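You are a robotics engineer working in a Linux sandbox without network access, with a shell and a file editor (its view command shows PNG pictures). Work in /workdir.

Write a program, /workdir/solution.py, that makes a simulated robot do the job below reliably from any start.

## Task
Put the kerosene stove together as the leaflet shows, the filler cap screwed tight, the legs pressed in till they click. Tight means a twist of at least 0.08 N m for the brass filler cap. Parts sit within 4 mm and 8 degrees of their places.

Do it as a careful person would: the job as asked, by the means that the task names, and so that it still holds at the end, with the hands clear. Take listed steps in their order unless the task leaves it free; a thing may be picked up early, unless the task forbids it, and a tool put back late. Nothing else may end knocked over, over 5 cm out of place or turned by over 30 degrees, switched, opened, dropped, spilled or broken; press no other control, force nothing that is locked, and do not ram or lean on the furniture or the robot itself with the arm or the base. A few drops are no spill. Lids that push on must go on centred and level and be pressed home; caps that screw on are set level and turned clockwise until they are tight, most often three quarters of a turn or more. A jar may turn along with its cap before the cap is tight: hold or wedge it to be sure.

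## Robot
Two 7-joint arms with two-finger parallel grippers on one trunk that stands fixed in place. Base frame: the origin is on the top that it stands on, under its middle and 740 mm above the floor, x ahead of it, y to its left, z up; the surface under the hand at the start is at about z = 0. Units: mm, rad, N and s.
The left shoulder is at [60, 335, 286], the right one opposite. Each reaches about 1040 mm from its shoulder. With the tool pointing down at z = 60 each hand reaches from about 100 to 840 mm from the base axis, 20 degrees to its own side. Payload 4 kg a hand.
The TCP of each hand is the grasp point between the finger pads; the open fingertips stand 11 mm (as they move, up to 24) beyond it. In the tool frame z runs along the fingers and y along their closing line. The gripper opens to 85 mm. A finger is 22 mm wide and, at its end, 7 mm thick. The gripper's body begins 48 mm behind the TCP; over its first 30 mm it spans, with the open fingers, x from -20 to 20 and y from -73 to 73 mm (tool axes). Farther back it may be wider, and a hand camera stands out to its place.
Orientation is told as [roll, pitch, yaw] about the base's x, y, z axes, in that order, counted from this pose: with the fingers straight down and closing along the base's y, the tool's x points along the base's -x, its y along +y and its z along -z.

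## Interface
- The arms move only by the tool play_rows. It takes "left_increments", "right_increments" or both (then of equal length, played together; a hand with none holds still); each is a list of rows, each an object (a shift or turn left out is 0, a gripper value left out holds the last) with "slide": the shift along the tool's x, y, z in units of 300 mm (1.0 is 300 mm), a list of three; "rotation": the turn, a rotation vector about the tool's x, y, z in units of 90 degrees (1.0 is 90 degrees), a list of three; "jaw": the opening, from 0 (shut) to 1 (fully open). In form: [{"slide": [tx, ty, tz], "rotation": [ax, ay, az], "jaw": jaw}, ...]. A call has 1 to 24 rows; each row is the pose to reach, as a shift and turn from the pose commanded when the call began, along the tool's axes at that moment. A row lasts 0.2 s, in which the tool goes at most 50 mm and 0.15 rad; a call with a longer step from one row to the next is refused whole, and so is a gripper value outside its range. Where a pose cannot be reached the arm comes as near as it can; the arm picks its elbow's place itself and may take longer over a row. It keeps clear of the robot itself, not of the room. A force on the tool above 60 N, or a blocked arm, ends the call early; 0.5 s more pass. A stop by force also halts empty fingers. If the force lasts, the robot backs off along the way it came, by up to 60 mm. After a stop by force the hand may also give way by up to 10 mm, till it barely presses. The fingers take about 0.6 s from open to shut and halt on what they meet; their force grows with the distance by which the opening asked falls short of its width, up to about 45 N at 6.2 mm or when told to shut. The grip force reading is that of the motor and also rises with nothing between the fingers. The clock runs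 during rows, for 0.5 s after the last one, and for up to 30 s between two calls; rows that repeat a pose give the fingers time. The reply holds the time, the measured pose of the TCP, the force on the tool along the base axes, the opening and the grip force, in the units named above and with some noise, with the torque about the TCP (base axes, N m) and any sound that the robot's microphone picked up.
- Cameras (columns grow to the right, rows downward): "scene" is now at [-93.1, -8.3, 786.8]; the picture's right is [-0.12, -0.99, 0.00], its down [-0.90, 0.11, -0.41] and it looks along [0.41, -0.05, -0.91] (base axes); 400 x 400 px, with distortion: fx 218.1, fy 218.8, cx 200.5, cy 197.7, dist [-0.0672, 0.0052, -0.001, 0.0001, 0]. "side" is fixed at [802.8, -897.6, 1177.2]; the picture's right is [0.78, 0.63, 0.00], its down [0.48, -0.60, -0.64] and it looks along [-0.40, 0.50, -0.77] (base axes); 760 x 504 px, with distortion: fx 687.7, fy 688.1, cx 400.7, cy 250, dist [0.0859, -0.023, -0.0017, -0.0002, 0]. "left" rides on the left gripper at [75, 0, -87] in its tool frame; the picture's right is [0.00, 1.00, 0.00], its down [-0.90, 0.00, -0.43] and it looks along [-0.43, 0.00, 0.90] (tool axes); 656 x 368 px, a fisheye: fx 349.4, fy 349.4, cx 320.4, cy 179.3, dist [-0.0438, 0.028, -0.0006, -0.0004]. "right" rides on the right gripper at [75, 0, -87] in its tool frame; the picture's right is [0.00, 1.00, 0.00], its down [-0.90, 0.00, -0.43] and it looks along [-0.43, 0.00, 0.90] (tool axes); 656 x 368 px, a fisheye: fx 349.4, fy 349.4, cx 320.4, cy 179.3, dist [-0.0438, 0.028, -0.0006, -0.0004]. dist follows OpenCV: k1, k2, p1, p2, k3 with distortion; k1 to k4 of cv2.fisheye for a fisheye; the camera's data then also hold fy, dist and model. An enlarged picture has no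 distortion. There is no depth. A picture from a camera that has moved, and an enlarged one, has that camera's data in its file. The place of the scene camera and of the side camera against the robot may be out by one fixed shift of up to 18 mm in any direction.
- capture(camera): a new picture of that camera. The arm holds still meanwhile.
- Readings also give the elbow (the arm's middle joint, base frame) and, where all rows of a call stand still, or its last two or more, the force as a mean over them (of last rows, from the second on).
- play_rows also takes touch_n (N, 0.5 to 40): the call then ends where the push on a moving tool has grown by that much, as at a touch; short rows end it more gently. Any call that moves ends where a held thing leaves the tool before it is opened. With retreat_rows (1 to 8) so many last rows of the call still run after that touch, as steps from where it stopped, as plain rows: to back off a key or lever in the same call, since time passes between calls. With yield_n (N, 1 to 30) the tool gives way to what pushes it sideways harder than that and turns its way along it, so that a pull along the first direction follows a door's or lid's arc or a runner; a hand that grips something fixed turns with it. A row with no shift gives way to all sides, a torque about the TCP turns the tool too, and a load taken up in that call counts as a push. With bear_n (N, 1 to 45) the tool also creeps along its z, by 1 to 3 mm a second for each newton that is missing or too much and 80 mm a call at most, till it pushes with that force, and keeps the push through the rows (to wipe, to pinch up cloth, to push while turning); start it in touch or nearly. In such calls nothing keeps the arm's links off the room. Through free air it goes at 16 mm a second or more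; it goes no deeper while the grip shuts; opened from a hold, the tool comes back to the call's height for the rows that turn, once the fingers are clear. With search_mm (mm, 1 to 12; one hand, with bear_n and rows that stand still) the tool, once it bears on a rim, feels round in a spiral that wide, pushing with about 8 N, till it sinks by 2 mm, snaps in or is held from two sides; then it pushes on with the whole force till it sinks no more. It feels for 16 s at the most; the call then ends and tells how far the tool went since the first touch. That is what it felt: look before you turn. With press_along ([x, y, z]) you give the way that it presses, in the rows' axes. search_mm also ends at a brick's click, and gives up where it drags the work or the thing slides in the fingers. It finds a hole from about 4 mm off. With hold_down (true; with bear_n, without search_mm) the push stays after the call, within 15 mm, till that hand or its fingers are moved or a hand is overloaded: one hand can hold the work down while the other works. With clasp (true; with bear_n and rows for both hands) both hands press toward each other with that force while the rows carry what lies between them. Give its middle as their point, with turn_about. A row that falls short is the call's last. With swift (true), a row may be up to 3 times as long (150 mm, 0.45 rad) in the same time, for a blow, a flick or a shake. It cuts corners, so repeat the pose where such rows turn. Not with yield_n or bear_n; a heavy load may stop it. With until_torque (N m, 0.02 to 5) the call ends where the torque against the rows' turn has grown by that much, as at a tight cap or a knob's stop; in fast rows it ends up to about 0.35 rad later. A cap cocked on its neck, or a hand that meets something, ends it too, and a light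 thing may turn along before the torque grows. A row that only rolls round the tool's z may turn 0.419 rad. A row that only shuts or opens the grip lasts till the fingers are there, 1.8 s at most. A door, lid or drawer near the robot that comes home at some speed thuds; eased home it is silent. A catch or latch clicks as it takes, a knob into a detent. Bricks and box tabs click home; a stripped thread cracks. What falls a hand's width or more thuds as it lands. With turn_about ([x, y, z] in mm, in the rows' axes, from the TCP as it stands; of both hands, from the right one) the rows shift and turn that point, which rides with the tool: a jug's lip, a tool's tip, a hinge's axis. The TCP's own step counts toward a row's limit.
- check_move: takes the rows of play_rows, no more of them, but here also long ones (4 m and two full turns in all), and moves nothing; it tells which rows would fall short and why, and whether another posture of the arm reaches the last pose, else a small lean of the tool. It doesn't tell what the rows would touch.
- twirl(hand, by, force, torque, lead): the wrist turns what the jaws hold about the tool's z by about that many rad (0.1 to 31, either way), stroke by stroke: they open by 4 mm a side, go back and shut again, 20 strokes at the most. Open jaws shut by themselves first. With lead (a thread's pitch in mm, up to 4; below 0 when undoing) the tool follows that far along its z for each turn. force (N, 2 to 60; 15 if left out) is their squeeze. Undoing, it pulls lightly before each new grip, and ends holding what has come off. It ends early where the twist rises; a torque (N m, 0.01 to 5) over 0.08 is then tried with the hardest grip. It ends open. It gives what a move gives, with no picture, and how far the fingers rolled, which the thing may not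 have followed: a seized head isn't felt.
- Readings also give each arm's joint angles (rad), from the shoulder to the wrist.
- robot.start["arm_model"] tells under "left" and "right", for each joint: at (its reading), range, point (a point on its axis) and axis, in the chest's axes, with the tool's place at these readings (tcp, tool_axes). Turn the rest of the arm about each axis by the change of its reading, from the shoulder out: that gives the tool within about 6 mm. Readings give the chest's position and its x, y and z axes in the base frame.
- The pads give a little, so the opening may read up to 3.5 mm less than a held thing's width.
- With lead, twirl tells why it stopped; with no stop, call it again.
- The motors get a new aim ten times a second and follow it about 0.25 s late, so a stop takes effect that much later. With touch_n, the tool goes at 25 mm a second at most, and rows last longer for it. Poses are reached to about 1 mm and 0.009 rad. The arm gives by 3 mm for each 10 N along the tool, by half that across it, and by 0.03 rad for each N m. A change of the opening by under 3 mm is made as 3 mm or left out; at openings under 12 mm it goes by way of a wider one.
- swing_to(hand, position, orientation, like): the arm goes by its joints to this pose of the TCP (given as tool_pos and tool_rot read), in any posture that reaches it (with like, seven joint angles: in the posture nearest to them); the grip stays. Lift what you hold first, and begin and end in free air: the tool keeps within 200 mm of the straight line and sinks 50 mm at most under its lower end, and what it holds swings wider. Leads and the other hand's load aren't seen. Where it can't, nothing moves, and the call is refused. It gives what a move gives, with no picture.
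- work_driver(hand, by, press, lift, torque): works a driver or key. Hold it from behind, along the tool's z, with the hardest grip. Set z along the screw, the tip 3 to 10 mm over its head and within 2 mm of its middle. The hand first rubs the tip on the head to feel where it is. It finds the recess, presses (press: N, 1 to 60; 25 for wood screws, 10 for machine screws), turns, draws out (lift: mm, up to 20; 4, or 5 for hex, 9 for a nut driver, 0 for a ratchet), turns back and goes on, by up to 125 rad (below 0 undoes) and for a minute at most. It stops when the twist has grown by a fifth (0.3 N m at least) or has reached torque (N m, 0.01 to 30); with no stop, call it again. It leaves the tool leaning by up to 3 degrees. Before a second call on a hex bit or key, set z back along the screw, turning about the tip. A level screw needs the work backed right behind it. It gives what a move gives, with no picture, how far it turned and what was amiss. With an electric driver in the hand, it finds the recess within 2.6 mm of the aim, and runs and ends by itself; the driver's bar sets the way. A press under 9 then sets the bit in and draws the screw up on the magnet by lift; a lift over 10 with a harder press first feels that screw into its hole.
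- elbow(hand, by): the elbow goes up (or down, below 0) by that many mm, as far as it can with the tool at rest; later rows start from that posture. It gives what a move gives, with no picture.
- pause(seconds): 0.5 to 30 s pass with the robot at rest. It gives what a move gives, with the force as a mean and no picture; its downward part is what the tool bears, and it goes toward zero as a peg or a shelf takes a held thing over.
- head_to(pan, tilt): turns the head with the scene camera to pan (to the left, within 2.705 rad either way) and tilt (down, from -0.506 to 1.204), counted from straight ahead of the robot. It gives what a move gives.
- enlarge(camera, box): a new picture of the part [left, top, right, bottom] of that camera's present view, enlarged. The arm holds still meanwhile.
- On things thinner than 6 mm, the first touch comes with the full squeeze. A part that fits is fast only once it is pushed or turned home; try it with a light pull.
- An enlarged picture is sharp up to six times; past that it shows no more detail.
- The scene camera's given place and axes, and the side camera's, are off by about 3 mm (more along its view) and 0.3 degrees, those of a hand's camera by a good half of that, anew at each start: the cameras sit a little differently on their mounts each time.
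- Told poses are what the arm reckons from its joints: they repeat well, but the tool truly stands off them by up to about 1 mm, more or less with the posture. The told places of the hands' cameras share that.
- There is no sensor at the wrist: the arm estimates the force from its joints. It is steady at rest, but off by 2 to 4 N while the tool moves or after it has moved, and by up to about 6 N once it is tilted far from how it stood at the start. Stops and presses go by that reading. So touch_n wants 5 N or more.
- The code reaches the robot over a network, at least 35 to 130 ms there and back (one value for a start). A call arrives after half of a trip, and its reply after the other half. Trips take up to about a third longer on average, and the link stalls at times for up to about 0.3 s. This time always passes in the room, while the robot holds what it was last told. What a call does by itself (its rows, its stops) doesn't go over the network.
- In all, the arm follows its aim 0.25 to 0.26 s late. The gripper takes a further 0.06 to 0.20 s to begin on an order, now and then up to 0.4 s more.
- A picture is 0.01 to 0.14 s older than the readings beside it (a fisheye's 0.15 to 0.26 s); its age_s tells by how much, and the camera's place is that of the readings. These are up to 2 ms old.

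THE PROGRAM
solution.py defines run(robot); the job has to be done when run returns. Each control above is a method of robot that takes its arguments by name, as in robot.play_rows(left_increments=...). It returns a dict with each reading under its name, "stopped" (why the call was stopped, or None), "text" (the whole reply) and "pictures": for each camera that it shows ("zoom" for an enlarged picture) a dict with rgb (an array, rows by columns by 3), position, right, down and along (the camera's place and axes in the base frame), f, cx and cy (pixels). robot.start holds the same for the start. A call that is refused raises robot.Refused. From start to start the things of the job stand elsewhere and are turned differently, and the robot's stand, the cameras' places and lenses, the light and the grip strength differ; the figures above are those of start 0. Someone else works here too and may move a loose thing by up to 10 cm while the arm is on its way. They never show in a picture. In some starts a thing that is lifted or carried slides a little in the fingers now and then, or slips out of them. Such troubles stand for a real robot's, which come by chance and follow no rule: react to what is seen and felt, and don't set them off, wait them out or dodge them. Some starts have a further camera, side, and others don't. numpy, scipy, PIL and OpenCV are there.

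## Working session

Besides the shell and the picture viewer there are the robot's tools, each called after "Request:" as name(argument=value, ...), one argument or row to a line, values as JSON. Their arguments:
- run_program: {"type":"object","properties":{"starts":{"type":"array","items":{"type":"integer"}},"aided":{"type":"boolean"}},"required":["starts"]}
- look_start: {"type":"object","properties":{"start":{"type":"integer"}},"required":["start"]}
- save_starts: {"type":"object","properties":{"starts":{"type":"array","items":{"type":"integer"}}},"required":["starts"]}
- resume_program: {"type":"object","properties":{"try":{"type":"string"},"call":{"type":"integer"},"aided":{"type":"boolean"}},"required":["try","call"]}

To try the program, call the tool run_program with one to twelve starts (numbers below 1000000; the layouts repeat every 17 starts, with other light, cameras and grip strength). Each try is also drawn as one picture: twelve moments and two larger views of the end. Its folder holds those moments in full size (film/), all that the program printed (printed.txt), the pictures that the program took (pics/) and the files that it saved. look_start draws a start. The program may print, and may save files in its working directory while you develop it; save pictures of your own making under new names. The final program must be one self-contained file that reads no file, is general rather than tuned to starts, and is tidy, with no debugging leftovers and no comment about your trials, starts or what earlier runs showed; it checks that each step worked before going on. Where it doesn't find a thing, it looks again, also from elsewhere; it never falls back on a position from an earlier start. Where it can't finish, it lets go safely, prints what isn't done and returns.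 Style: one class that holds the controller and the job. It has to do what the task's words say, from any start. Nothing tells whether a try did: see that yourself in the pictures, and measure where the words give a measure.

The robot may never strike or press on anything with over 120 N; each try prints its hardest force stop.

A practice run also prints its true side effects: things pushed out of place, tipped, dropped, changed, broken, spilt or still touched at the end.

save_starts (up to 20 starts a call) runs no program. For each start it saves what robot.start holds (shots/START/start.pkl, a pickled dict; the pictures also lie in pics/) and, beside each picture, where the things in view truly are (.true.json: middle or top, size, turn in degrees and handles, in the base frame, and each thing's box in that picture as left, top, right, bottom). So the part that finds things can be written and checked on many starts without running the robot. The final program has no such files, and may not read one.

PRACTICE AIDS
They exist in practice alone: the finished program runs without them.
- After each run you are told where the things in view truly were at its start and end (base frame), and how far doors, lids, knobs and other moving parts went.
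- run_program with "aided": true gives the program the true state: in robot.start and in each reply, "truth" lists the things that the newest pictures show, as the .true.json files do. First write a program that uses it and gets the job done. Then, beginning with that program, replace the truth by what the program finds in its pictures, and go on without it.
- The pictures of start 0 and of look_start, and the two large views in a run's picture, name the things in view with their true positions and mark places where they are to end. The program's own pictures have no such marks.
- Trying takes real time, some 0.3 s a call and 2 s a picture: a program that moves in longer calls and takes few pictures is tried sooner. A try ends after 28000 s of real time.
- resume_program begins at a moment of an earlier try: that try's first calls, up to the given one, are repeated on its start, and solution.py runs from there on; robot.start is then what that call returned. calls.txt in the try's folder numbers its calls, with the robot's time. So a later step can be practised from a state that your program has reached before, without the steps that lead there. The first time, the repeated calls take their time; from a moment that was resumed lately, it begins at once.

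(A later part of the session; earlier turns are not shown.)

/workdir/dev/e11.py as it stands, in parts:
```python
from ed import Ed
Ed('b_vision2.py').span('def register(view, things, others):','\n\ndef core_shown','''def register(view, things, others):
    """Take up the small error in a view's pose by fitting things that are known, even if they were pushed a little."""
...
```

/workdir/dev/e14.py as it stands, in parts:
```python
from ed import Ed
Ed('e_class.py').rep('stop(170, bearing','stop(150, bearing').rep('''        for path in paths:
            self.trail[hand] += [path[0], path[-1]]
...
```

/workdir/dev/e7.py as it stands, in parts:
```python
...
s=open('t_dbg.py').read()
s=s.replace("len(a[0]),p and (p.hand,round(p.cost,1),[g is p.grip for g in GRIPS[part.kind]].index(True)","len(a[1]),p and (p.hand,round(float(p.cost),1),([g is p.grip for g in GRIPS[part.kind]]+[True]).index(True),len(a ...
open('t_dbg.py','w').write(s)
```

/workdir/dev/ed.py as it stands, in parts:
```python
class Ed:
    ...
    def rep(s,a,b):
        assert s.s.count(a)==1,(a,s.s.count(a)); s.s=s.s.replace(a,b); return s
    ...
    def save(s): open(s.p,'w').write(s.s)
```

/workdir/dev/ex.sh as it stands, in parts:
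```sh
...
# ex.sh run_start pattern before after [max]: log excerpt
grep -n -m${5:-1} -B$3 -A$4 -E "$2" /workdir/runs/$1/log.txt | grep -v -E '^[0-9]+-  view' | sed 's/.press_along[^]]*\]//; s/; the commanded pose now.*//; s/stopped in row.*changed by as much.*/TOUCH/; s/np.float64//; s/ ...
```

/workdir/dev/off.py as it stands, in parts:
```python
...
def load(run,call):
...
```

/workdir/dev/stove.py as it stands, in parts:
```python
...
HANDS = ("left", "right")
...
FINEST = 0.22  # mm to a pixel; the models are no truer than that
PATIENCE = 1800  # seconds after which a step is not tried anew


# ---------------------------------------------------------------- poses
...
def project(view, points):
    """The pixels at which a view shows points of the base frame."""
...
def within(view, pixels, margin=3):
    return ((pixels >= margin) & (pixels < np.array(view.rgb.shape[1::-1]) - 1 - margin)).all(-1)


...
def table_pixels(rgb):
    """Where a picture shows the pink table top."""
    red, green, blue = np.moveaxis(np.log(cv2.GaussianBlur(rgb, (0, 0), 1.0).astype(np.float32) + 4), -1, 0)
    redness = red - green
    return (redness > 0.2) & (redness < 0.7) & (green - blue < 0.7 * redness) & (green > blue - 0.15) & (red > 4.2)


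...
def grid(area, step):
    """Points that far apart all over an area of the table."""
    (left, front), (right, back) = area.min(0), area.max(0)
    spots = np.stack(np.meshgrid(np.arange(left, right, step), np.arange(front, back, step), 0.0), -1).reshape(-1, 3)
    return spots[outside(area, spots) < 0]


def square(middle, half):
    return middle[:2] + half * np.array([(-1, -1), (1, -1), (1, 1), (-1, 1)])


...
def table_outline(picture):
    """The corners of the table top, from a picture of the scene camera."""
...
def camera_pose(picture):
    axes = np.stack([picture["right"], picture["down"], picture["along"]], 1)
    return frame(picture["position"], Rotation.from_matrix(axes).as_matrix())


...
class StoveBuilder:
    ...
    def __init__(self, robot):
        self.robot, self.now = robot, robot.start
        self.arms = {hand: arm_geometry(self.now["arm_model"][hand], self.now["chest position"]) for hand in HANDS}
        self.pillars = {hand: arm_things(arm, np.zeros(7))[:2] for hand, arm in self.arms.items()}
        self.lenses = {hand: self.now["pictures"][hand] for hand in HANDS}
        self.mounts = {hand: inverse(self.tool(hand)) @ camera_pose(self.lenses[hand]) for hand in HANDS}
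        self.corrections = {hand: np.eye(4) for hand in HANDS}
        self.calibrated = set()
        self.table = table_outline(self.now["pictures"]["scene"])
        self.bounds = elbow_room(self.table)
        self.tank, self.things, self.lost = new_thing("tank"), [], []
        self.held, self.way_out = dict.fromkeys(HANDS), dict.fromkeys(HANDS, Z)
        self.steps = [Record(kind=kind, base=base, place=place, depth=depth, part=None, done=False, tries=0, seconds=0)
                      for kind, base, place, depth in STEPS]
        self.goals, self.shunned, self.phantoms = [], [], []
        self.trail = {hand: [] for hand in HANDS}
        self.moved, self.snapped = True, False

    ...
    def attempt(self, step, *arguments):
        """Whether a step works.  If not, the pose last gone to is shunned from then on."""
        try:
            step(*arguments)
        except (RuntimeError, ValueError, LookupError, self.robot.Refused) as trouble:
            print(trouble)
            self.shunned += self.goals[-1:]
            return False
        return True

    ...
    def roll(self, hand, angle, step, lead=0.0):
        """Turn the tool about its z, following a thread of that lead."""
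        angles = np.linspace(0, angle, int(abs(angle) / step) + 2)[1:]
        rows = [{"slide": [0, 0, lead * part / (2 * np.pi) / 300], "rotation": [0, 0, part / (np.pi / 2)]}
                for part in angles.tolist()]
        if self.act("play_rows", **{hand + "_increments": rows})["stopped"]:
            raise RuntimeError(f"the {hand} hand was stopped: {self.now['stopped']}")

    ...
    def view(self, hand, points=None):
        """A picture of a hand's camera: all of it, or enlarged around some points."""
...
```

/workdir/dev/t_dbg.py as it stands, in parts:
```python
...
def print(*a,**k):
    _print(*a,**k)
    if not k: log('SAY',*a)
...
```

```bash
cd /workdir; ls runs/066_start161/pics; sed -n 700,765p solution.py; python3 -c "
import cv2
im=cv2.imread('runs/066_start161/pics/000_scene.png'); cv2.imwrite('/tmp/s161.png',cv2.resize(im,None,fx=2,fy=2))"; ls shots | tr '\n' ' '
```

```text
000_left.json
000_left.png
000_right.json
000_right.png
000_scene.json
000_scene.png
000_side.json
000_side.png
    spots = np.stack(np.meshgrid(np.arange(left, right, step), np.arange(front, back, step), 0.0), -1).reshape(-1, 3)
    return spots[outside(area, spots) < 0]


def square(middle, half):
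    return middle[:2] + half * np.array([(-1, -1), (1, -1), (1, 1), (-1, 1)])


def clarity(view, points, things):
    """How well a view shows each of the points, from 0 to 1."""
    eye = view.pose[:3, 3]
    shown = within(view, project(view, points), 15)
    shown[shown] = ~hidden(points[shown], eye, [*view.robot, *things])
    covered = np.array([gap(point, things, reach=1) < 0 for point in points])
    return np.maximum(shown * ramp(np.linalg.norm(points - eye, axis=1), 800, 550), covered)


def on_table(thing, shift, yaw):
    """The freedom of a thing that rests on a level surface."""
    round_from_above = thing.model.fold == 0 and abs(thing.pose[2, 2]) > 0.99
    return freedom_of([shift * X, shift * Y], [] if round_from_above else [yaw * Z])


def table_outline(picture):
    """The corners of the table top, from a picture of the scene camera."""
    mask = cv2.morphologyEx(table_pixels(picture["rgb"]).astype(np.uint8), cv2.MORPH_OPEN, np.ones((5, 5), np.uint8))
    _, labels, stats, _ = cv2.connectedComponentsWithStats(mask)
    sizes = stats[:, cv2.CC_STAT_AREA] * (np.arange(len(stats)) > 0)
    pixels = np.argwhere((sizes > 0.1 * sizes.max())[labels])[:, None, ::-1].astype(float)
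    lens = np.array([[picture["f"], 0, picture["cx"]], [0, picture.get("fy", picture["f"]), picture["cy"]], [0, 0, 1]])
    slopes = cv2.undistortPoints(pixels, lens, picture.get("dist"))[:, 0]
    rays = slopes @ np.stack([picture["right"], picture["down"]]) + picture["along"]
    rays = rays[rays[:, 2] < -0.3]
    points = picture["position"] - rays * picture["position"][2] / rays[:, 2:]
    corners = cv2.boxPoints(cv2.minAreaRect(points[:, :2].astype(np.float32)))
    return cv2.convexHull(corners, clockwise=False)[:, 0].astype(float)


def elbow_room(table):
    """The area over which the arms may move: the table and a rim, but for its corners, which walls may come near."""
    corners = []
    for before, corner, after in zip(np.roll(table, 1, 0), table, np.roll(table, -1, 0)):
        coming, going = unit(corner - before), unit(after - corner)
        corners += [corner - 200 * going - 290 * coming, corner, corner + 200 * coming + 290 * going]
    return np.array(corners)


def camera_pose(picture):
    axes = np.stack([picture["right"], picture["down"], picture["along"]], 1)
    return frame(picture["position"], Rotation.from_matrix(axes).as_matrix())


def search(sought, views, known, area, guesses=()):
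    """The places in an area of the table where the views may show a thing, the likeliest first, with their merits."""
    model, found, poses = sought.model, [], list(guesses)
    masks = [uncovered(view, known) for view in views]
    shares = [colour_share(view, model.colours) * mask for view, mask in zip(views, masks)]
    for stance in sought.stances:
        poses += likely_poses(model, stance, views, masks, shares, area)
    for pose in poses:
        thing = Record(model=model, pose=pose)
        shown = np.array([core_shown(view, mask, thing) for view, mask in zip(views, masks)])
        showing, thing.shown = [view for view, row in zip(views, shown) if row.mean() > 0.25], shown.any(0).mean()
        if thing.shown > 0.5 and showing:
            freedom = np.vstack([on_table(thing, max(4, model.size / 10), 12 * DEG), freedom_of([3 * Z])])
            thing.support = fit(showing, thing, known, freedom)
0 1 10 100 11 113 12 120 13 14 15 16 2 3 4 5 6 7 8 9 
```

View /tmp/s161.png

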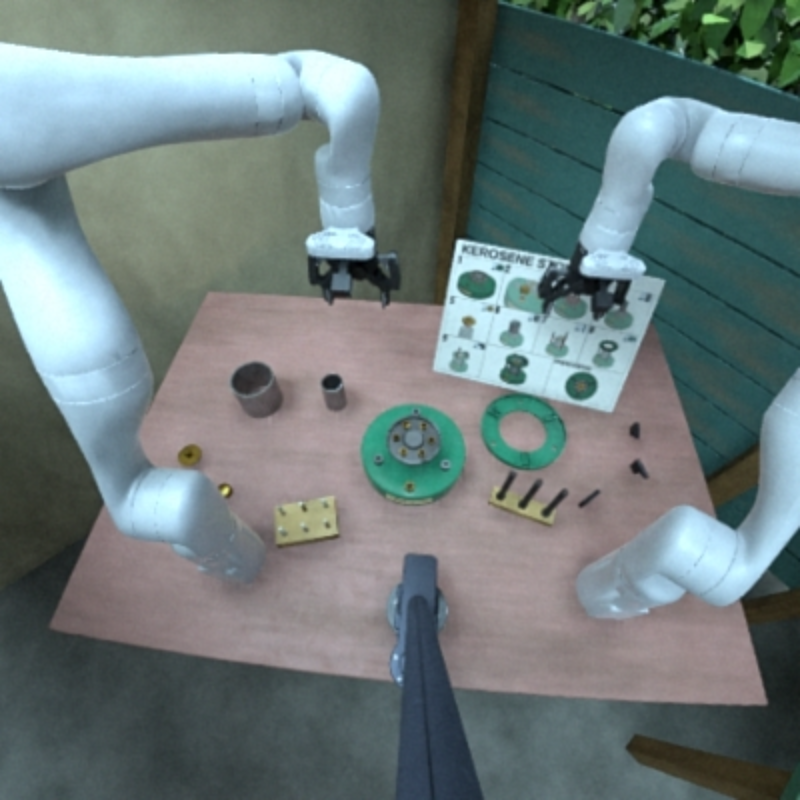

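```bash
cd /workdir; grep -n "table_pixels" solution.py; sed -n 431,470p solution.py; sed -n 600,700p solution.py
```

```text
606:def table_pixels(rgb):
616:    table = table_pixels(view.rgb)
725:    mask = cv2.morphologyEx(table_pixels(picture["rgb"]).astype(np.uint8), cv2.MORPH_OPEN, np.ones((5, 5), np.uint8))
# ---------------------------------------------------------------- pictures

def project(view, points):
    """The pixels at which a view shows points of the base frame."""
    x, y, z = np.moveaxis((points - view.pose[:3, 3]) @ view.pose[:3, :3], -1, 0)
    if view.fisheye is None:
        scale = 1 / np.maximum(z, 1.0)
    else:
        radius = np.hypot(x, y) + 1e-9
        angle = np.arctan2(radius, z)
        scale = angle * np.polyval([*view.fisheye[::-1], 1], np.minimum(angle, 1.3) ** 2) / radius
    return np.stack([view.f * scale * x + view.centre[0], view.f * scale * y + view.centre[1]], -1)


def within(view, pixels, margin=3):
    return ((pixels >= margin) & (pixels < np.array(view.rgb.shape[1::-1]) - 1 - margin)).all(-1)


def lookup(image, pixels, layer=Ellipsis):
    column = np.clip(pixels[..., 0] + 0.5, 0, image.shape[-1] - 1).astype(int)
    row = np.clip(pixels[..., 1] + 0.5, 0, image.shape[-2] - 1).astype(int)
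    return image[layer, row, column]


def pixel_size(view, point):
    return np.linalg.norm(point - view.pose[:3, 3]) / view.f


def tones(view):
    """The picture with its shadows lifted, so that edges count alike in light and shade."""
    lifted = np.sqrt(view.rgb.astype(np.float32) + 6)
    return lifted * (11 / np.median(lifted))


def edge_layers(view, shrink):
    """For eight directions, how clearly an edge runs across them at each pixel of the shrunk picture."""
    if shrink not in view.cache:
        image = cv2.GaussianBlur(tones(view), (0, 0), 0.7 * shrink)[::shrink, ::shrink]
        dx, dy = (cv2.Sobel(image, cv2.CV_32F, *order) / 8 for order in ((1, 0), (0, 1)))
        angles = np.arange(8, dtype=np.float32) * np.pi / 8
# ---------------------------------------------------------------- finding things

def ramp(value, zero, one):
    return np.clip((value - zero) / (one - zero), 0, 1)


def table_pixels(rgb):
    """Where a picture shows the pink table top."""
    red, green, blue = np.moveaxis(np.log(cv2.GaussianBlur(rgb, (0, 0), 1.0).astype(np.float32) + 4), -1, 0)
    redness = red - green
    return (redness > 0.2) & (redness < 0.7) & (green - blue < 0.7 * redness) & (green > blue - 0.15) & (red > 4.2)


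def colour_share(view, colours):
    """How much each pixel has one of the named colours, judged against the table's."""
    logs = np.log(cv2.GaussianBlur(view.rgb, (0, 0), 0.6).astype(np.float32) + 4)
    table = table_pixels(view.rgb)
    reference = np.median(logs[table], axis=0) if table.mean() > 0.02 else np.log([180, 128, 118], dtype=np.float32)
    red, green, blue = np.moveaxis(logs - reference, -1, 0)
    glaring = ramp(green - max(green.max(), 0.5), -0.1, -0.04) * ramp(logs[..., 1] - logs[..., 2], 0.05, 0.1)
    yellow = np.maximum(ramp(green - blue, 0.15, 0.3), glaring) * ramp(red - green, -0.6, -0.45)
    greenish = ramp(red - green, -0.45, -0.65)
    plain = ramp(red - green, -0.08, -0.18) * (1 - greenish) * ramp(green - blue, 0.4, 0.25)
    pale = plain * ramp(green, -0.7, -0.4)
    shaded = ramp(green - blue, 0.04, 0.1) * ramp(green - blue, 0.45, 0.35) * ramp(green, 0.05, -0.1)
    shares = {
        "yellow": yellow, "green": greenish, "pale": pale,
        "cream": np.maximum(pale * np.maximum(ramp(green - blue, -0.07, -0.02), glaring),
                            shaded * ramp(red - green, 0.08, 0.0)) * ramp(red - green, -0.5, -0.38),
        "dark": ramp(red, -0.4, -0.75) * (1 - greenish * ramp(green, -1.0, -0.6)) * ramp(green - blue, 0.5, 0.35),
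        "steel": np.maximum(plain, ramp(red, -0.15, -0.35)) * (1 - yellow) * (1 - greenish)}
    return np.max([shares[name] for name in colours], axis=0)


def uncovered(view, things):
    """A mask of the pixels that show neither the robot nor one of the things."""
    mask = np.ones(view.rgb.shape[:2], np.uint8)
    for thing in [*view.robot, *things]:
        for patch in thing.model.patches:
            points = carried(thing.pose, patch)
            points = points[(points - view.pose[:3, 3]) @ view.pose[:3, 2] > 30]
            if len(points) > 2:
                pixels = np.clip(project(view, points), -4000, 4000).astype(np.int32)
                cv2.fillConvexPoly(mask, cv2.convexHull(pixels), 0)
    return cv2.erode(mask, np.ones((3, 3), np.uint8)).astype(np.float32)


def colour_match(model, poses, views, masks, shares, samples):
    """For each pose, how well the views show a model's colours on it and others around it."""
    score = np.zeros(len(poses))
    for points, weight in ((model.core, 1.0), (model.halo, -0.7)):
        placed, hits, seen = carried(poses, points[:samples]), 0.0, 0.2 * samples
        for view, share, mask in zip(views, shares, masks):
            pixels = project(view, placed)
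            shown = within(view, pixels)
            hits, seen = hits + (lookup(share, pixels) * shown).sum(1), seen + (lookup(mask, pixels) * shown).sum(1)
        score += weight * hits / seen
    return score


def likely_poses(model, stance, views, masks, shares, area):
    """The few places and turns in an area where the colours best match a model in a stance."""
    step = max(4.0, model.size / 14)
    spots = grid(area, step)
    middles, promising = spots + Z * carried(stance, model.centre)[2], np.zeros(len(spots), bool)
    reach = step + max(distance(model, model.centre[None])[0], 0)
    for view, share in zip(views, shares):
        pixels = project(view, middles)
        away = cv2.distanceTransform((share < 0.6).astype(np.uint8), cv2.DIST_L2, 3)
        ranges = np.linalg.norm(middles - view.pose[:3, 3], axis=1)
        promising |= within(view, pixels) & (lookup(away, pixels) * ranges / view.f < reach)
    fold = model.fold if abs(stance[2, 2]) > 0.99 else 1
    yaws = np.arange(0, 2 * np.pi / fold, 15 * DEG) if fold else np.zeros(1)
    centred = shifted(stance, -carried(stance, model.centre) * (1, 1, 0))
    poses = (frame(spots[promising, None], turn(Z, yaws)) @ centred).reshape(-1, 4, 4)
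    poses = poses[piecemeal(lambda some: (outside(area, carried(some, model.core[:10])) < 10).all(1), poses, 5000)]
    for samples, keep in ((10, 2000), (60, None)):
        score = piecemeal(lambda some: colour_match(model, some, views, masks, shares, samples), poses, 5000)
        order = np.argsort(-score)[:keep]
        poses, score = poses[order], score[order]
    found = []
    while len(found) < 5 and len(score) and score[0] > 0.2:
        found.append(poses[0])
        centres = carried(poses, model.centre)
        alike = (poses[:, :3, :3] * poses[0, :3, :3]).sum((1, 2)) > 1 + 2 * np.cos(25 * DEG)
        apart = (np.linalg.norm(centres - centres[0], axis=1) > min(model.size / 2, 3 * step)) | ~alike
        poses, score = poses[apart], score[apart]
    return found


def outside(area, points):
    """How far points lie outside a convex area whose corners run anticlockwise; below zero inside."""
    sides = np.roll(area, -1, 0) - area
    normals = sides[:, ::-1] * (1, -1) / np.linalg.norm(sides, axis=1, keepdims=True)
    return (points[..., :2] @ normals.T - (area * normals).sum(1)).max(-1)


def grid(area, step):
    """Points that far apart all over an area of the table."""
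    (left, front), (right, back) = area.min(0), area.max(0)
    spots = np.stack(np.meshgrid(np.arange(left, right, step), np.arange(front, back, step), 0.0), -1).reshape(-1, 3)
```

```bash
cd /workdir; python3 - <<'E'
import cv2,numpy as np
ims=[cv2.imread('runs/066_start161/pics/000_%s.png'%c) for c in ('left','right','side')]
ims[2]=cv2.resize(ims[2],(555,368))
cv2.imwrite('/tmp/h161.png',np.hstack(ims))
E
ls runs/*/pics/000_scene.png | wc -l
```

```text
159
```

View /tmp/h161.png

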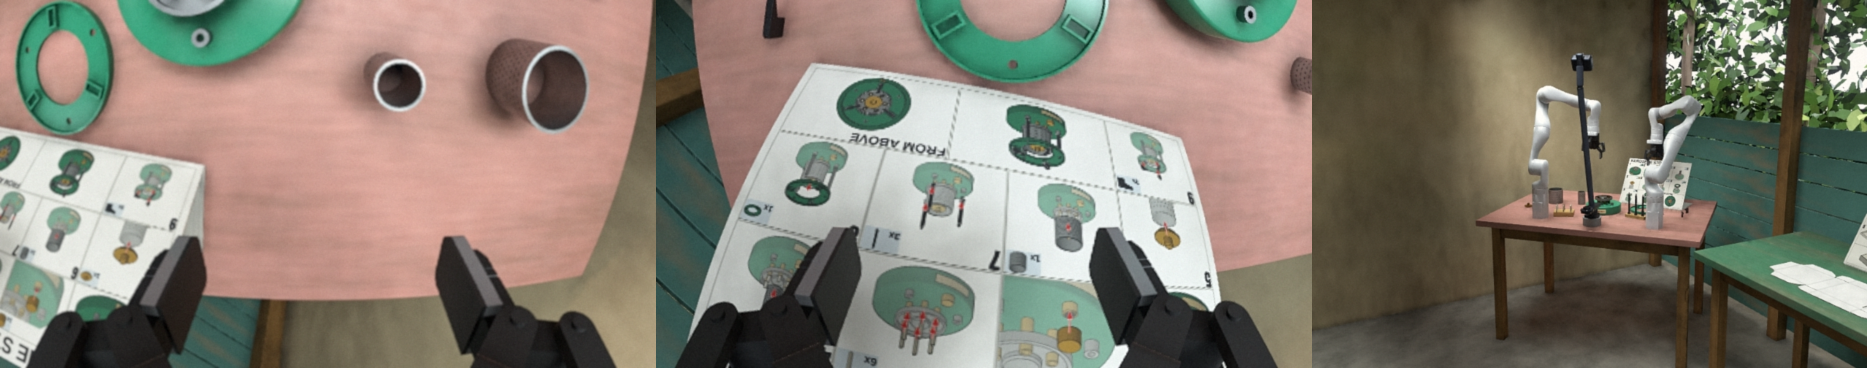

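Request:
save_starts(
  starts=[161,1001,1002,1003,1004,1005,1006,1007,1008,1009,1010,1011,1012,1013,1014,1015,1016,1017,1018,1019],
)

```text
shots/161: start.pkl, pics/000_scene.true.json, pics/000_right.true.json, pics/000_left.true.json, pics/000_side.true.json
shots/1001: start.pkl, pics/000_scene.true.json, pics/000_right.true.json, pics/000_left.true.json, pics/000_side.true.json
shots/1002: start.pkl, pics/000_scene.true.json, pics/000_right.true.json, pics/000_left.true.json, pics/000_side.true.json
shots/1003: start.pkl, pics/000_scene.true.json, pics/000_right.true.json, pics/000_left.true.json, pics/000_side.true.json
shots/1004: start.pkl, pics/000_scene.true.json, pics/000_right.true.json, pics/000_left.true.json, pics/000_side.true.json
shots/1005: start.pkl, pics/000_scene.true.json, pics/000_right.true.json, pics/000_left.true.json, pics/000_side.true.json
shots/1006: start.pkl, pics/000_scene.true.json, pics/000_right.true.json, pics/000_left.true.json, pics/000_side.true.json
shots/1007: start.pkl, pics/000_scene.true.json, pics/000_right.true.json, pics/000_left.true.json, pics/000_side.true.json
shots/1008: start.pkl, pics/000_scene.true.json, pics/000_right.true.json, pics/000_left.true.json, pics/000_side.true.json
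shots/1009: start.pkl, pics/000_scene.true.json, pics/000_right.true.json, pics/000_left.true.json, pics/000_side.true.json
shots/1010: start.pkl, pics/000_scene.true.json, pics/000_right.true.json, pics/000_left.true.json, pics/000_side.true.json
shots/1011: start.pkl, pics/000_scene.true.json, pics/000_right.true.json, pics/000_left.true.json, pics/000_side.true.json
shots/1012: start.pkl, pics/000_scene.true.json, pics/000_right.true.json, pics/000_left.true.json, pics/000_side.true.json
shots/1013: start.pkl, pics/000_scene.true.json, pics/000_right.true.json, pics/000_left.true.json, pics/000_side.true.json
shots/1014: start.pkl, pics/000_scene.true.json, pics/000_right.true.json, pics/000_left.true.json, pics/000_side.true.json
shots/1015: start.pkl, pics/000_scene.true.json, pics/000_right.true.json, pics/000_left.true.json, pics/000_side.true.json
shots/1016: start.pkl, pics/000_scene.true.json, pics/000_right.true.json, pics/000_left.true.json, pics/000_side.true.json
shots/1017: start.pkl, pics/000_scene.true.json, pics/000_right.true.json, pics/000_left.true.json, pics/000_side.true.json
shots/1018: start.pkl, pics/000_scene.true.json, pics/000_right.true.json, pics/000_left.true.json, pics/000_side.true.json
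shots/1019: start.pkl, pics/000_scene.true.json, pics/000_right.true.json, pics/000_left.true.json, pics/000_side.true.json
```

Request:
save_starts(
  starts=[1020,1021,1022,1023,1024,1025,1026,1027,1028,1029,1030,1031,1032,1033,1034,1035,1036,1037,1038,1039],
)

```text
shots/1020: start.pkl, pics/000_scene.true.json, pics/000_right.true.json, pics/000_left.true.json, pics/000_side.true.json
shots/1021: start.pkl, pics/000_scene.true.json, pics/000_right.true.json, pics/000_left.true.json, pics/000_side.true.json
shots/1022: start.pkl, pics/000_scene.true.json, pics/000_right.true.json, pics/000_left.true.json, pics/000_side.true.json
shots/1023: start.pkl, pics/000_scene.true.json, pics/000_right.true.json, pics/000_left.true.json, pics/000_side.true.json
shots/1024: start.pkl, pics/000_scene.true.json, pics/000_right.true.json, pics/000_left.true.json, pics/000_side.true.json
shots/1025: start.pkl, pics/000_scene.true.json, pics/000_right.true.json, pics/000_left.true.json, pics/000_side.true.json
shots/1026: start.pkl, pics/000_scene.true.json, pics/000_right.true.json, pics/000_left.true.json, pics/000_side.true.json
shots/1027: start.pkl, pics/000_scene.true.json, pics/000_right.true.json, pics/000_left.true.json, pics/000_side.true.json
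shots/1028: start.pkl, pics/000_scene.true.json, pics/000_right.true.json, pics/000_left.true.json, pics/000_side.true.json
shots/1029: start.pkl, pics/000_scene.true.json, pics/000_right.true.json, pics/000_left.true.json, pics/000_side.true.json
shots/1030: start.pkl, pics/000_scene.true.json, pics/000_right.true.json, pics/000_left.true.json, pics/000_side.true.json
shots/1031: start.pkl, pics/000_scene.true.json, pics/000_right.true.json, pics/000_left.true.json, pics/000_side.true.json
shots/1032: start.pkl, pics/000_scene.true.json, pics/000_right.true.json, pics/000_left.true.json, pics/000_side.true.json
shots/1033: start.pkl, pics/000_scene.true.json, pics/000_right.true.json, pics/000_left.true.json, pics/000_side.true.json
shots/1034: start.pkl, pics/000_scene.true.json, pics/000_right.true.json, pics/000_left.true.json, pics/000_side.true.json
shots/1035: start.pkl, pics/000_scene.true.json, pics/000_right.true.json, pics/000_left.true.json, pics/000_side.true.json
shots/1036: start.pkl, pics/000_scene.true.json, pics/000_right.true.json, pics/000_left.true.json, pics/000_side.true.json
shots/1037: start.pkl, pics/000_scene.true.json, pics/000_right.true.json, pics/000_left.true.json, pics/000_side.true.json
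shots/1038: start.pkl, pics/000_scene.true.json, pics/000_right.true.json, pics/000_left.true.json
shots/1039: start.pkl, pics/000_scene.true.json, pics/000_right.true.json, pics/000_left.true.json, pics/000_side.true.json
```

Request:
save_starts(
  starts=[1040,1041,1042,1043,1044,1045,1046,1047,1048,1049,1050,1051,1052,1053,1054,1055,1056,1057,1058,1059],
)

```text
shots/1040: start.pkl, pics/000_scene.true.json, pics/000_right.true.json, pics/000_left.true.json, pics/000_side.true.json
shots/1041: start.pkl, pics/000_scene.true.json, pics/000_right.true.json, pics/000_left.true.json, pics/000_side.true.json
shots/1042: start.pkl, pics/000_scene.true.json, pics/000_right.true.json, pics/000_left.true.json, pics/000_side.true.json
shots/1043: start.pkl, pics/000_scene.true.json, pics/000_right.true.json, pics/000_left.true.json, pics/000_side.true.json
shots/1044: start.pkl, pics/000_scene.true.json, pics/000_right.true.json, pics/000_left.true.json, pics/000_side.true.json
shots/1045: start.pkl, pics/000_scene.true.json, pics/000_right.true.json, pics/000_left.true.json, pics/000_side.true.json
shots/1046: start.pkl, pics/000_scene.true.json, pics/000_right.true.json, pics/000_left.true.json, pics/000_side.true.json
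shots/1047: start.pkl, pics/000_scene.true.json, pics/000_right.true.json, pics/000_left.true.json, pics/000_side.true.json
shots/1048: start.pkl, pics/000_scene.true.json, pics/000_right.true.json, pics/000_left.true.json, pics/000_side.true.json
shots/1049: start.pkl, pics/000_scene.true.json, pics/000_right.true.json, pics/000_left.true.json, pics/000_side.true.json
shots/1050: start.pkl, pics/000_scene.true.json, pics/000_right.true.json, pics/000_left.true.json, pics/000_side.true.json
shots/1051: start.pkl, pics/000_scene.true.json, pics/000_right.true.json, pics/000_left.true.json, pics/000_side.true.json
shots/1052: start.pkl, pics/000_scene.true.json, pics/000_right.true.json, pics/000_left.true.json, pics/000_side.true.json
shots/1053: start.pkl, pics/000_scene.true.json, pics/000_right.true.json, pics/000_left.true.json, pics/000_side.true.json
shots/1054: start.pkl, pics/000_scene.true.json, pics/000_right.true.json, pics/000_left.true.json, pics/000_side.true.json
shots/1055: start.pkl, pics/000_scene.true.json, pics/000_right.true.json, pics/000_left.true.json, pics/000_side.true.json
shots/1056: start.pkl, pics/000_scene.true.json, pics/000_right.true.json, pics/000_left.true.json, pics/000_side.true.json
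shots/1057: start.pkl, pics/000_scene.true.json, pics/000_right.true.json, pics/000_left.true.json, pics/000_side.true.json
shots/1058: start.pkl, pics/000_scene.true.json, pics/000_right.true.json, pics/000_left.true.json, pics/000_side.true.json
shots/1059: start.pkl, pics/000_scene.true.json, pics/000_right.true.json, pics/000_left.true.json
```

```bash
cd /workdir; ls shots/161 shots/161/pics; cat runs/066_start161/pics/000_scene.json; sed -n '/def view(self/,/def window/p' solution.py; sed -n '/def eye(self/,/def view/p' solution.py
```

```text
shots/161:
pics
start.pkl

shots/161/pics:
000_left.json
000_left.png
000_left.true.json
000_right.json
000_right.png
000_right.true.json
000_scene.json
000_scene.png
000_scene.true.json
000_side.json
000_side.png
000_side.true.json
{"position": [-79.8, 7.3, 798.7], "right": [0.0895, -0.996, 0.0], "down": [-0.8295, -0.0745, -0.5536], "along": [0.5513, 0.0495, -0.8328], "f": 206.5, "cx": 200.5, "cy": 197.7, "fy": 207.2, "dist": [-0.0672, 0.0052, -0.001, 0.0001, 0], "model": "radial", "age_s": 0.038}    def view(self, hand, points=None):
        """A picture of a hand's camera: all of it, or enlarged around some points."""
        if self.moved:
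            self.act("pause", seconds=0.5)
        if points is None:
            picture, scale = self.robot.capture(camera=hand)["pictures"][hand], 1.0
        else:
            picture = self.robot.enlarge(camera=hand, box=self.window(hand, points))["pictures"]["zoom"]
            scale = min(1.0, np.linalg.norm(points.mean(0) - picture["position"]) / picture["f"] / FINEST)
        robot = [MAST, *self.body(OTHER[hand]), *[self.body(hand)[k] for k in (0, 1, 4)]]
        return Record(rgb=cv2.resize(picture["rgb"], None, fx=scale, fy=scale, interpolation=cv2.INTER_AREA),
                      pose=camera_pose(picture) @ self.corrections[hand], f=picture["f"] * scale,
                      centre=(picture["cx"] * scale - 0.5, picture["cy"] * scale - 0.5), robot=robot, cache={},
                      fisheye=picture["dist"] if picture.get("model") == "fisheye" else None)

    def window(self, hand, points):
    def eye(self, hand, tool):
        """The pose of a hand's camera at a tool pose."""
        return tool @ self.mounts[hand] @ self.corrections[hand]

    def view(self, hand, points=None):
```

```bash
cd /workdir/dev; cat > cast.py <<'E'
from off import *
import json,os
def starts():
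    seen={}
    for d in sorted(glob.glob('/workdir/runs/*_start*'))+glob.glob('/workdir/shots/*'):
        n=int(re.findall(r'\d+',d)[-1])
        if n in seen or not all(os.path.exists(d+'/pics/000_%s.json'%c) for c in ('scene','left','right')): continue
        ps={}
        for c in ('scene','left','right'):
            p=json.load(open(d+'/pics/000_%s.json'%c)); p={k:(np.array(v) if isinstance(v,list) else v) for k,v in p.items()}; p['rgb']=cv2.imread(d+'/pics/000_%s.png'%c)[...,::-1].copy(); ps[c]=p
        seen[n]=ps
    return dict(sorted(seen.items()))
def logs(rgb): return np.log(cv2.GaussianBlur(rgb,(0,0),1.0).astype(np.float32)+4)
if __name__=='__main__':
    S=starts(); print(len(S))
    pts=grid(square(np.array([230,0.]),180),8)
    rows={c:[] for c in ('scene','left','right')}
    for n,ps in S.items():
        for c,p in ps.items():
            L=logs(p['rgb'])
            if c=='scene':
                v=Record(pose=camera_pose(p),f=p['f'],centre=(p['cx'],p['cy']),fisheye=None,rgb=p['rgb']); px=project(v,pts); px=px[within(v,px)].astype(int); l=L[px[:,1],px[:,0]]
            else: l=L[::4,::4].reshape(-1,3)
            rg,gb=l[:,0]-l[:,1],l[:,1]-l[:,2]
            m=(rg>0.08)&(gb<0.7*rg+0.06)&(l[:,0]>4)
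            rows[c].append((n,np.median(rg[m]),np.median(gb[m]),np.median(l[m,0]),m.mean(),table_pixels(p['rgb']).mean()))
    for c,r in rows.items():
        r=np.array(r); print(c)
        print(np.percentile(r[:,1:],[0,2,10,50,90,98,100],axis=0))
        for k in (1,2): o=np.argsort(r[:,k]); print(' low',r[o[:3]].tolist().__repr__()[:0],[ (int(a[0]),round(a[1],2),round(a[2],2)) for a in r[o[:4]]],' high',[ (int(a[0]),round(a[1],2),round(a[2],2)) for a in r[o[-4:]]])
E
python3 cast.py | sed 's/np.float64//g'
```

```text
177
scene
[[ 0.09 -0.01  4.86  0.14  0.  ]
 [ 0.22  0.04  4.95  0.54  0.16]
 [ 0.24  0.06  5.05  0.56  0.19]
 [ 0.29  0.11  5.21  0.6   0.23]
 [ 0.33  0.15  5.37  0.74  0.29]
 [ 0.37  0.17  5.46  0.93  0.3 ]
 [ 0.42  0.21  5.51  0.94  0.31]]
 low  [(161, (0.09), (-0.01)), (121, (0.18), (0.09)), (1034, (0.18), (0.05)), (1012, (0.21), (0.07))]  high [(1007, (0.38), (0.16)), (127, (0.39), (0.21)), (43, (0.4), (0.15)), (141, (0.42), (0.21))]
 low  [(161, (0.09), (-0.01)), (1029, (0.23), (0.02)), (5, (0.23), (0.04)), (27, (0.24), (0.04))]  high [(1041, (0.3), (0.17)), (1020, (0.32), (0.17)), (141, (0.42), (0.21)), (127, (0.39), (0.21))]
left
[[0.19 0.02 4.98 0.33 0.15]
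 [0.2  0.03 5.01 0.41 0.26]
 [0.26 0.06 5.09 0.48 0.41]
 [0.3  0.11 5.27 0.53 0.5 ]
 [0.35 0.16 5.47 0.59 0.56]
 [0.38 0.18 5.54 0.62 0.59]
 [0.43 0.2  5.55 0.63 0.6 ]]
 low  [(1046, (0.19), (0.11)), (1006, (0.19), (0.04)), (14, (0.19), (0.06)), (143, (0.19), (0.04))]  high [(9, (0.39), (0.16)), (1010, (0.39), (0.2)), (1007, (0.39), (0.17)), (1019, (0.43), (0.18))]
 low  [(1029, (0.26), (0.02)), (10, (0.23), (0.02)), (148, (0.26), (0.03)), (139, (0.21), (0.03))]  high [(1001, (0.35), (0.18)), (129, (0.35), (0.19)), (1049, (0.38), (0.2)), (1010, (0.39), (0.2))]
right
[[0.17 0.02 4.98 0.16 0.01]
 [0.18 0.02 5.03 0.27 0.1 ]
 [0.24 0.06 5.12 0.3  0.26]
 [0.3  0.11 5.3  0.41 0.38]
 [0.34 0.16 5.45 0.5  0.45]
 [0.37 0.18 5.52 0.54 0.48]
 [0.38 0.23 5.56 0.69 0.49]]
 low  [(1021, (0.17), (0.07)), (34, (0.17), (0.05)), (1055, (0.17), (0.14)), (150, (0.17), (0.02))]  high [(115, (0.37), (0.19)), (1023, (0.37), (0.17)), (46, (0.38), (0.12)), (1007, (0.38), (0.16))]
 low  [(108, (0.21), (0.02)), (150, (0.17), (0.02)), (1040, (0.33), (0.02)), (1029, (0.26), (0.02))]  high [(1037, (0.34), (0.18)), (1054, (0.36), (0.19)), (115, (0.37), (0.19)), (1041, (0.37), (0.23))]
```

```bash
cd /workdir/dev; grep -n "table_pixels\|def colour_share" src/*.py; grep -n "^PATIENCE" src/*.py; cat ed.py; cat > e15.py <<'E'
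from ed import Ed
Ed('a_geometry.py').rep('''PATIENCE = 1800  # seconds after which a step is not tried anew
''','''PATIENCE = 1800  # seconds after which a step is not tried anew
PINK = np.log([178, 132, 118], dtype=np.float32)  # the table top in a picture without a colour cast
''').save()
Ed('b_vision2.py').rep('''def table_pixels(rgb):
    """Where a picture shows the pink table top."""
    red, green, blue = np.moveaxis(np.log(cv2.GaussianBlur(rgb, (0, 0), 1.0).astype(np.float32) + 4), -1, 0)
''','''def log_colours(rgb, blur):
    return np.log(cv2.GaussianBlur(rgb, (0, 0), blur).astype(np.float32) + 4)


def colour_cast(rgb):
    """What a camera adds to the logarithms of colours, told from the table top: the pinkest area of a picture."""
    logs = log_colours(rgb, 1.5).reshape(-1, 3)
    hues = (logs - logs[:, 1:2])[logs[:, 0] > np.percentile(logs[:, 0], 30)]
    table = hues.sum(1) >= np.percentile(hues.sum(1), 90)
    for _ in range(4):
        away = np.abs(hues - np.median(hues[table], axis=0)).max(1)
        table = away < away.min() + 0.06
    return np.median(hues[table], axis=0) - (PINK - PINK[1])


def table_pixels(rgb, cast):
    """Where a picture shows the pink table top."""
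    red, green, blue = np.moveaxis(log_colours(rgb, 1.0) - cast, -1, 0)
''').rep('''    logs = np.log(cv2.GaussianBlur(view.rgb, (0, 0), 0.6).astype(np.float32) + 4)
    table = table_pixels(view.rgb)
    reference = np.median(logs[table], axis=0) if table.mean() > 0.02 else np.log([180, 128, 118], dtype=np.float32)
''','''    logs, table = log_colours(view.rgb, 0.6) - view.cast, table_pixels(view.rgb, view.cast)
    reference = np.median(logs[table], axis=0) if table.mean() > 0.02 else PINK
''').rep('''    mask = cv2.morphologyEx(table_pixels(picture["rgb"]).astype(np.uint8), cv2.MORPH_OPEN, np.ones((5, 5), np.uint8))
''','''    mask = table_pixels(picture["rgb"], colour_cast(picture["rgb"])).astype(np.uint8)
    mask = cv2.morphologyEx(mask, cv2.MORPH_OPEN, np.ones((5, 5), np.uint8))
''').save()
Ed('e_class.py').rep('''        self.mounts = {''','''        self.casts = {hand: colour_cast(self.lenses[hand]["rgb"]) for hand in HANDS}
        self.mounts = {''').rep('''                      fisheye=picture["dist"] if picture.get("model") == "fisheye" else None)''','''                      fisheye=picture["dist"] if picture.get("model") == "fisheye" else None, cast=self.casts[hand])''').rep("except (RuntimeError, ValueError, LookupError, self.robot.Refused)","except (RuntimeError, ValueError, LookupError, cv2.error, self.robot.Refused)").save()
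E
python3 e15.py; cat src/*.py > stove.py
cat > cast2.py <<'E'
from cast import *
import final_064 as old
S=starts(); rows=[]
def sides(t): s=np.linalg.norm(t-np.roll(t,1,0),axis=1); return sorted(s[:2])
for n,ps in S.items():
    new=table_outline(ps['scene'])
    try: o=old.table_outline(ps['scene']); d=max(np.linalg.norm(new[:,None]-o,axis=2).min(1)); so=sides(o)
    except Exception: d=np.nan; so=[0,0]
    rows.append((n,d,*sides(new),*so,*[v for c in ps for v in colour_cast(ps[c]['rgb'])[[0,2]]],*[table_pixels(ps[c]['rgb'],colour_cast(ps[c]['rgb'])).mean() for c in ps]))
r=np.array(rows); print(np.nanpercentile(r[:,1:],[0,2,10,50,90,98,100],axis=0))
print(r[~(r[:,1]<20)])
print('small/large'); print(r[np.argsort(r[:,2])[[0,1,2,-3,-2,-1]]]); print(r[np.argsort(r[:,3])[[0,1,2,-3,-2,-1]]])
E
python3 cast2.py
```

```text
src/b_vision2.py:9:def table_pixels(rgb):
src/b_vision2.py:16:def colour_share(view, colours):
src/b_vision2.py:19:    table = table_pixels(view.rgb)
src/b_vision2.py:128:    mask = cv2.morphologyEx(table_pixels(picture["rgb"]).astype(np.uint8), cv2.MORPH_OPEN, np.ones((5, 5), np.uint8))
src/a_geometry.py:23:PATIENCE = 1800  # seconds after which a step is not tried anew
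class Ed:
    def __init__(s,p): s.p='/workdir/dev/src/'+p; s.s=open(s.p).read()
    def rep(s,a,b):
        assert s.s.count(a)==1,(a,s.s.count(a)); s.s=s.s.replace(a,b); return s
    def span(s,a,b,new):
        assert s.s.count(a)==1,(a,s.s.count(a)); i=s.s.index(a); j=s.s.index(b,i+1); s.s=s.s[:i]+new+s.s[j:]; return s
    def save(s): open(s.p,'w').write(s.s)
[[   0.    856.53 1216.4     0.      0.     -0.21   -0.1    -0.1    -0.09   -0.13   -0.12    0.15    0.19    0.05]
 [   0.47  859.52 1240.63  857.07 1238.34   -0.07   -0.06   -0.09   -0.07   -0.1    -0.07    0.18    0.38    0.21]
 [   1.24  862.47 1246.07  860.39 1244.3    -0.04   -0.04   -0.04   -0.05   -0.06   -0.05    0.19    0.44    0.28]
 [   2.93  868.7  1253.3   869.14 1253.47    0.      0.      0.01   -0.      0.      0.      0.23    0.5     0.39]
 [   6.08  876.01 1262.52  875.49 1262.28    0.04    0.05    0.05    0.05    0.05    0.05    0.29    0.55    0.46]
 [   9.04  880.   1267.62  879.72 1269.4     0.08    0.07    0.09    0.08    0.08    0.09    0.3     0.58    0.48]
 [  10.92  884.   1282.07  886.04 1282.92    0.14    0.12    0.14    0.09    0.1     0.09    0.32    0.6     0.49]]
[[ 161.       nan  873.68 1258.12    0.      0.     -0.21    0.12   -0.04    0.04   -0.07    0.06    0.24    0.53    0.28]]
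small/large
[[ 142.      1.1   856.53 1237.9   857.62 1237.9    -0.      0.02    0.02    0.01    0.05   -0.03    0.27    0.5     0.43]
 [  28.      1.47  857.86 1241.52  858.87 1243.52    0.03   -0.01    0.03   -0.      0.01    0.01    0.24    0.51    0.42]
 [1041.      4.36  858.98 1244.29  857.98 1239.1     0.02   -0.05    0.02   -0.06    0.07   -0.12    0.23    0.45    0.46]
 [1050.      2.2   880.49 1262.08  880.92 1265.07    0.02   -0.02    0.07   -0.04    0.04   -0.05    0.21    0.5     0.49]
 [1057.      2.54  882.76 1282.07  886.04 1282.92    0.06   -0.04    0.03   -0.01    0.01   -0.04    0.25    0.44    0.45]
 [1035.      2.75  884.   1279.    882.12 1277.54    0.02   -0.02    0.03   -0.05    0.01   -0.02    0.28    0.48    0.37]]
[[   1.      0.73  875.85 1216.4   875.46 1215.8    -0.03    0.02   -0.01    0.02   -0.05    0.01    0.16    0.4     0.21]
 [ 132.      9.45  864.02 1219.27  856.95 1207.59   -0.04   -0.      0.01    0.01    0.08   -0.06    0.15    0.54    0.3 ]
 [ 142.      1.1   856.53 1237.9   857.62 1237.9    -0.      0.02    0.02    0.01    0.05   -0.03    0.27    0.5     0.43]
 [ 139.      2.62  875.47 1273.02  873.72 1272.78   -0.02    0.06   -0.09    0.08   -0.05    0.06    0.26    0.38    0.47]
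 [1035.      2.75  884.   1279.    882.12 1277.54    0.02   -0.02    0.03   -0.05    0.01   -0.02    0.28    0.48    0.37]
 [1057.      2.54  882.76 1282.07  886.04 1282.92    0.06   -0.04    0.03   -0.01    0.01   -0.04    0.25    0.44    0.45]]
```

```bash
cd /workdir/dev; cat > cast3.py <<'E'
from cast import *
S=starts(); rows=[]
for n,ps in S.items():
    for c in ('left','right'):
        rgb=ps[c]['rgb']; k=colour_cast(rgb); rows.append((table_pixels(rgb,k).mean(),n,c,k))
rows.sort(key=lambda r:r[0]); ims=[]
for m,n,c,k in rows[:6]:
    print(n,c,round(m,2),k); rgb=S[n][c]['rgb']; o=rgb.copy(); o[table_pixels(rgb,k)]=(255,0,255); ims.append(np.vstack([rgb,o])[::2,::2,::-1])
cv2.imwrite('/tmp/c.png',np.hstack(ims))
r=np.random.default_rng(0); err=[]
for n,ps in S.items():
    for c in ps:
        g=r.normal(0,0.08,3)-r.uniform(0.05,0.5); rgb=ps[c]['rgb']; k=colour_cast(rgb)
        k2=colour_cast(np.clip(rgb*np.exp(g),0,255).astype(np.uint8)); err.append(np.abs(k2-k-(g-g[1])).max())
print(np.percentile(err,[50,90,99,100]))
E
python3 cast3.py; cat bench.py | head -50
```

```text
1055 right 0.05 [ 0.05  0.   -0.05]
17 right 0.13 [ 0.02  0.   -0.04]
34 right 0.17 [-0.12  0.    0.06]
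1006 left 0.19 [-0.05  0.    0.07]
102 right 0.21 [ 0.02  0.   -0.03]
1 right 0.21 [-0.05  0.    0.01]
[0.   0.01 0.01 0.02]
from off import *
ROWS=pickle.load(open('bench.pkl','rb'))
_b={}
def setup(r):
    if r['run'] not in _b:
        _b.clear(); _b[r['run']]=load('025_start8',587)
    b=_b[r['run']]; b.dir='/workdir/runs/'+r['run']
    v=view(b,r['n']); b.now=v.now
    b.things=[new_thing(k,p) for k,p in v.things]; part=b.things[r['k']]
    b.tank=b.of_kind('tank')[0]
    b.held=dict.fromkeys(HANDS); b.held[r['hand']]=part
    part.grip=Record(width=r['width'],spare=10); part.in_hand=inverse(b.tool(r['hand']))@part.pose
    return b,v,part
```

View /tmp/c.png

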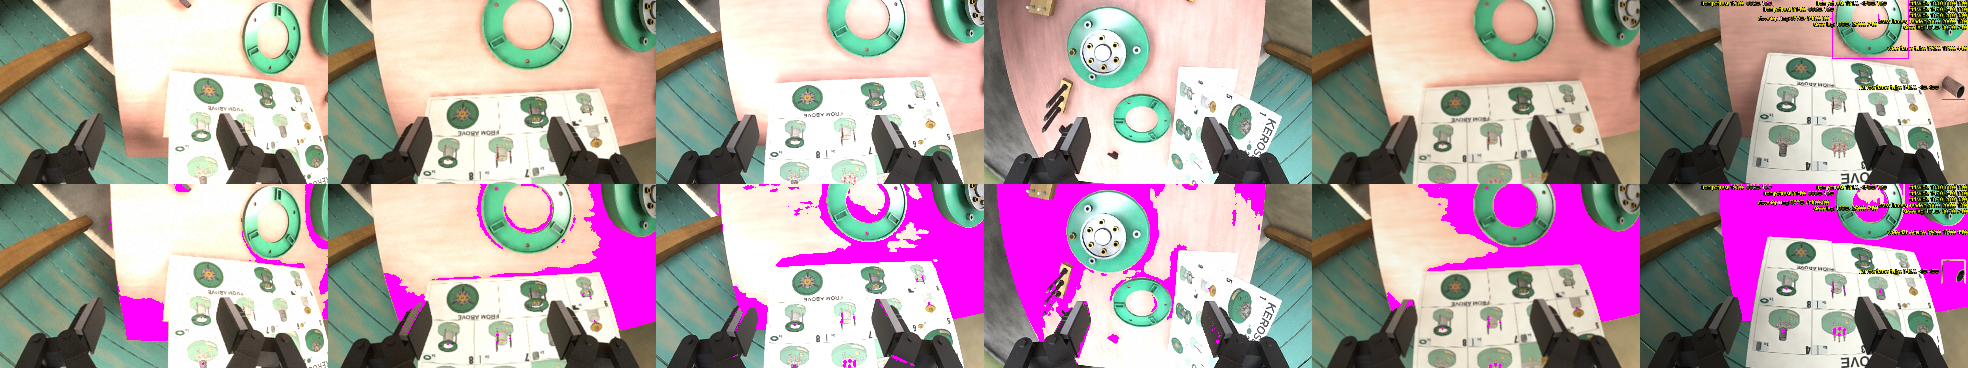

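```bash
cd /workdir/dev; cat > e16.py <<'E'
from ed import Ed
Ed('b_vision2.py').rep('''    logs = log_colours(rgb, 1.5).reshape(-1, 3)
    hues = (logs - logs[:, 1:2])[logs[:, 0] > np.percentile(logs[:, 0], 30)]
    table = hues.sum(1) >= np.percentile(hues.sum(1), 90)
''','''    logs = log_colours(rgb, 1.5)[rgb.max(2) < 248]
    hues = (logs - logs[:, 1:2])[logs[:, 0] >= np.percentile(logs[:, 0], 40)]
    table = hues.sum(1) >= np.percentile(hues.sum(1), 90)
''').rep('''log_colours(view.rgb, 0.6) - view.cast, table_pixels''','''log_colours(view.rgb, 0.6), table_pixels''').rep("> 0.02 else PINK\n","> 0.02 else PINK + view.cast\n").save()
E
python3 e16.py; cat src/*.py > stove.py; cat > cast4.py <<'E'
from cast import *
rows=[]; done=set()
for d in sorted(glob.glob('/workdir/runs/*_start*'))[::-1]:
    n=int(re.findall(r'\d+',d)[-1])
    if n in done: continue
    for c in ('left','right'):
        fs=sorted(glob.glob(d+'/pics/*_%s.png'%c))
        if len(fs)<4 or not fs[0].endswith('000_%s.png'%c): continue
        done.add(n)
        ks=np.array([colour_cast(cv2.imread(f)[...,::-1].copy()) for f in fs[:6]])
        rows.append((n,c=='right',*ks[0,[0,2]],*(ks[0]-np.median(ks[1:],0))[[0,2]]))
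r=np.array(rows); print(len(r)); print(np.percentile(r[:,2:],[0,2,10,50,90,98,100],axis=0)); print(r[np.argsort(-np.abs(r[:,4:]).max(1))[:6]])
E
python3 cast4.py; python3 cast3.py; python3 cast2.py | head -9
```

```text
233
[[-0.12 -0.08 -0.03 -0.02]
 [-0.09 -0.06 -0.01 -0.01]
 [-0.05 -0.04 -0.   -0.01]
 [ 0.    0.    0.01 -0.  ]
 [ 0.05  0.05  0.02  0.  ]
 [ 0.07  0.08  0.03  0.01]
 [ 0.1   0.09  0.03  0.01]]
[[ 17.     0.     0.04   0.02  -0.03   0.01]
 [ 40.     1.     0.    -0.01   0.03  -0.01]
 [106.     0.     0.06  -0.01   0.03  -0.01]
 [132.     1.     0.09  -0.06   0.03   0.  ]
 [129.     1.     0.04  -0.07   0.03  -0.01]
 [140.     1.     0.05  -0.03   0.03  -0.01]]
1055 right 0.05 [ 0.05  0.   -0.05]
34 right 0.06 [-0.    0.    0.05]
17 right 0.12 [ 0.03  0.   -0.04]
1006 left 0.18 [-0.04  0.    0.07]
104 right 0.21 [-0.02  0.   -0.01]
102 right 0.21 [ 0.02  0.   -0.03]
[0.   0.01 0.02 0.11]
[[   0.    856.53 1216.4     0.      0.     -0.21   -0.1    -0.1    -0.09   -0.13   -0.12    0.15    0.18    0.05]
 [   0.47  859.52 1240.63  857.07 1238.34   -0.07   -0.06   -0.09   -0.07   -0.1    -0.07    0.18    0.37    0.21]
 [   1.28  862.47 1246.07  860.39 1244.3    -0.04   -0.04   -0.04   -0.05   -0.05   -0.05    0.19    0.43    0.28]
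 [   2.94  868.7  1253.36  869.14 1253.47    0.      0.      0.01   -0.      0.      0.      0.23    0.5     0.39]
 [   6.08  876.01 1262.61  875.49 1262.28    0.04    0.05    0.05    0.05    0.05    0.05    0.29    0.55    0.46]
 [   9.04  880.   1267.56  879.72 1269.4     0.08    0.07    0.09    0.08    0.08    0.09    0.3     0.58    0.48]
 [  10.92  884.   1282.07  886.04 1282.92    0.14    0.12    0.14    0.09    0.1     0.09    0.32    0.6     0.49]]
[[ 161.       nan  873.68 1258.12    0.      0.     -0.21    0.12   -0.04    0.04   -0.07    0.06    0.24    0.53    0.28]]
small/large
```

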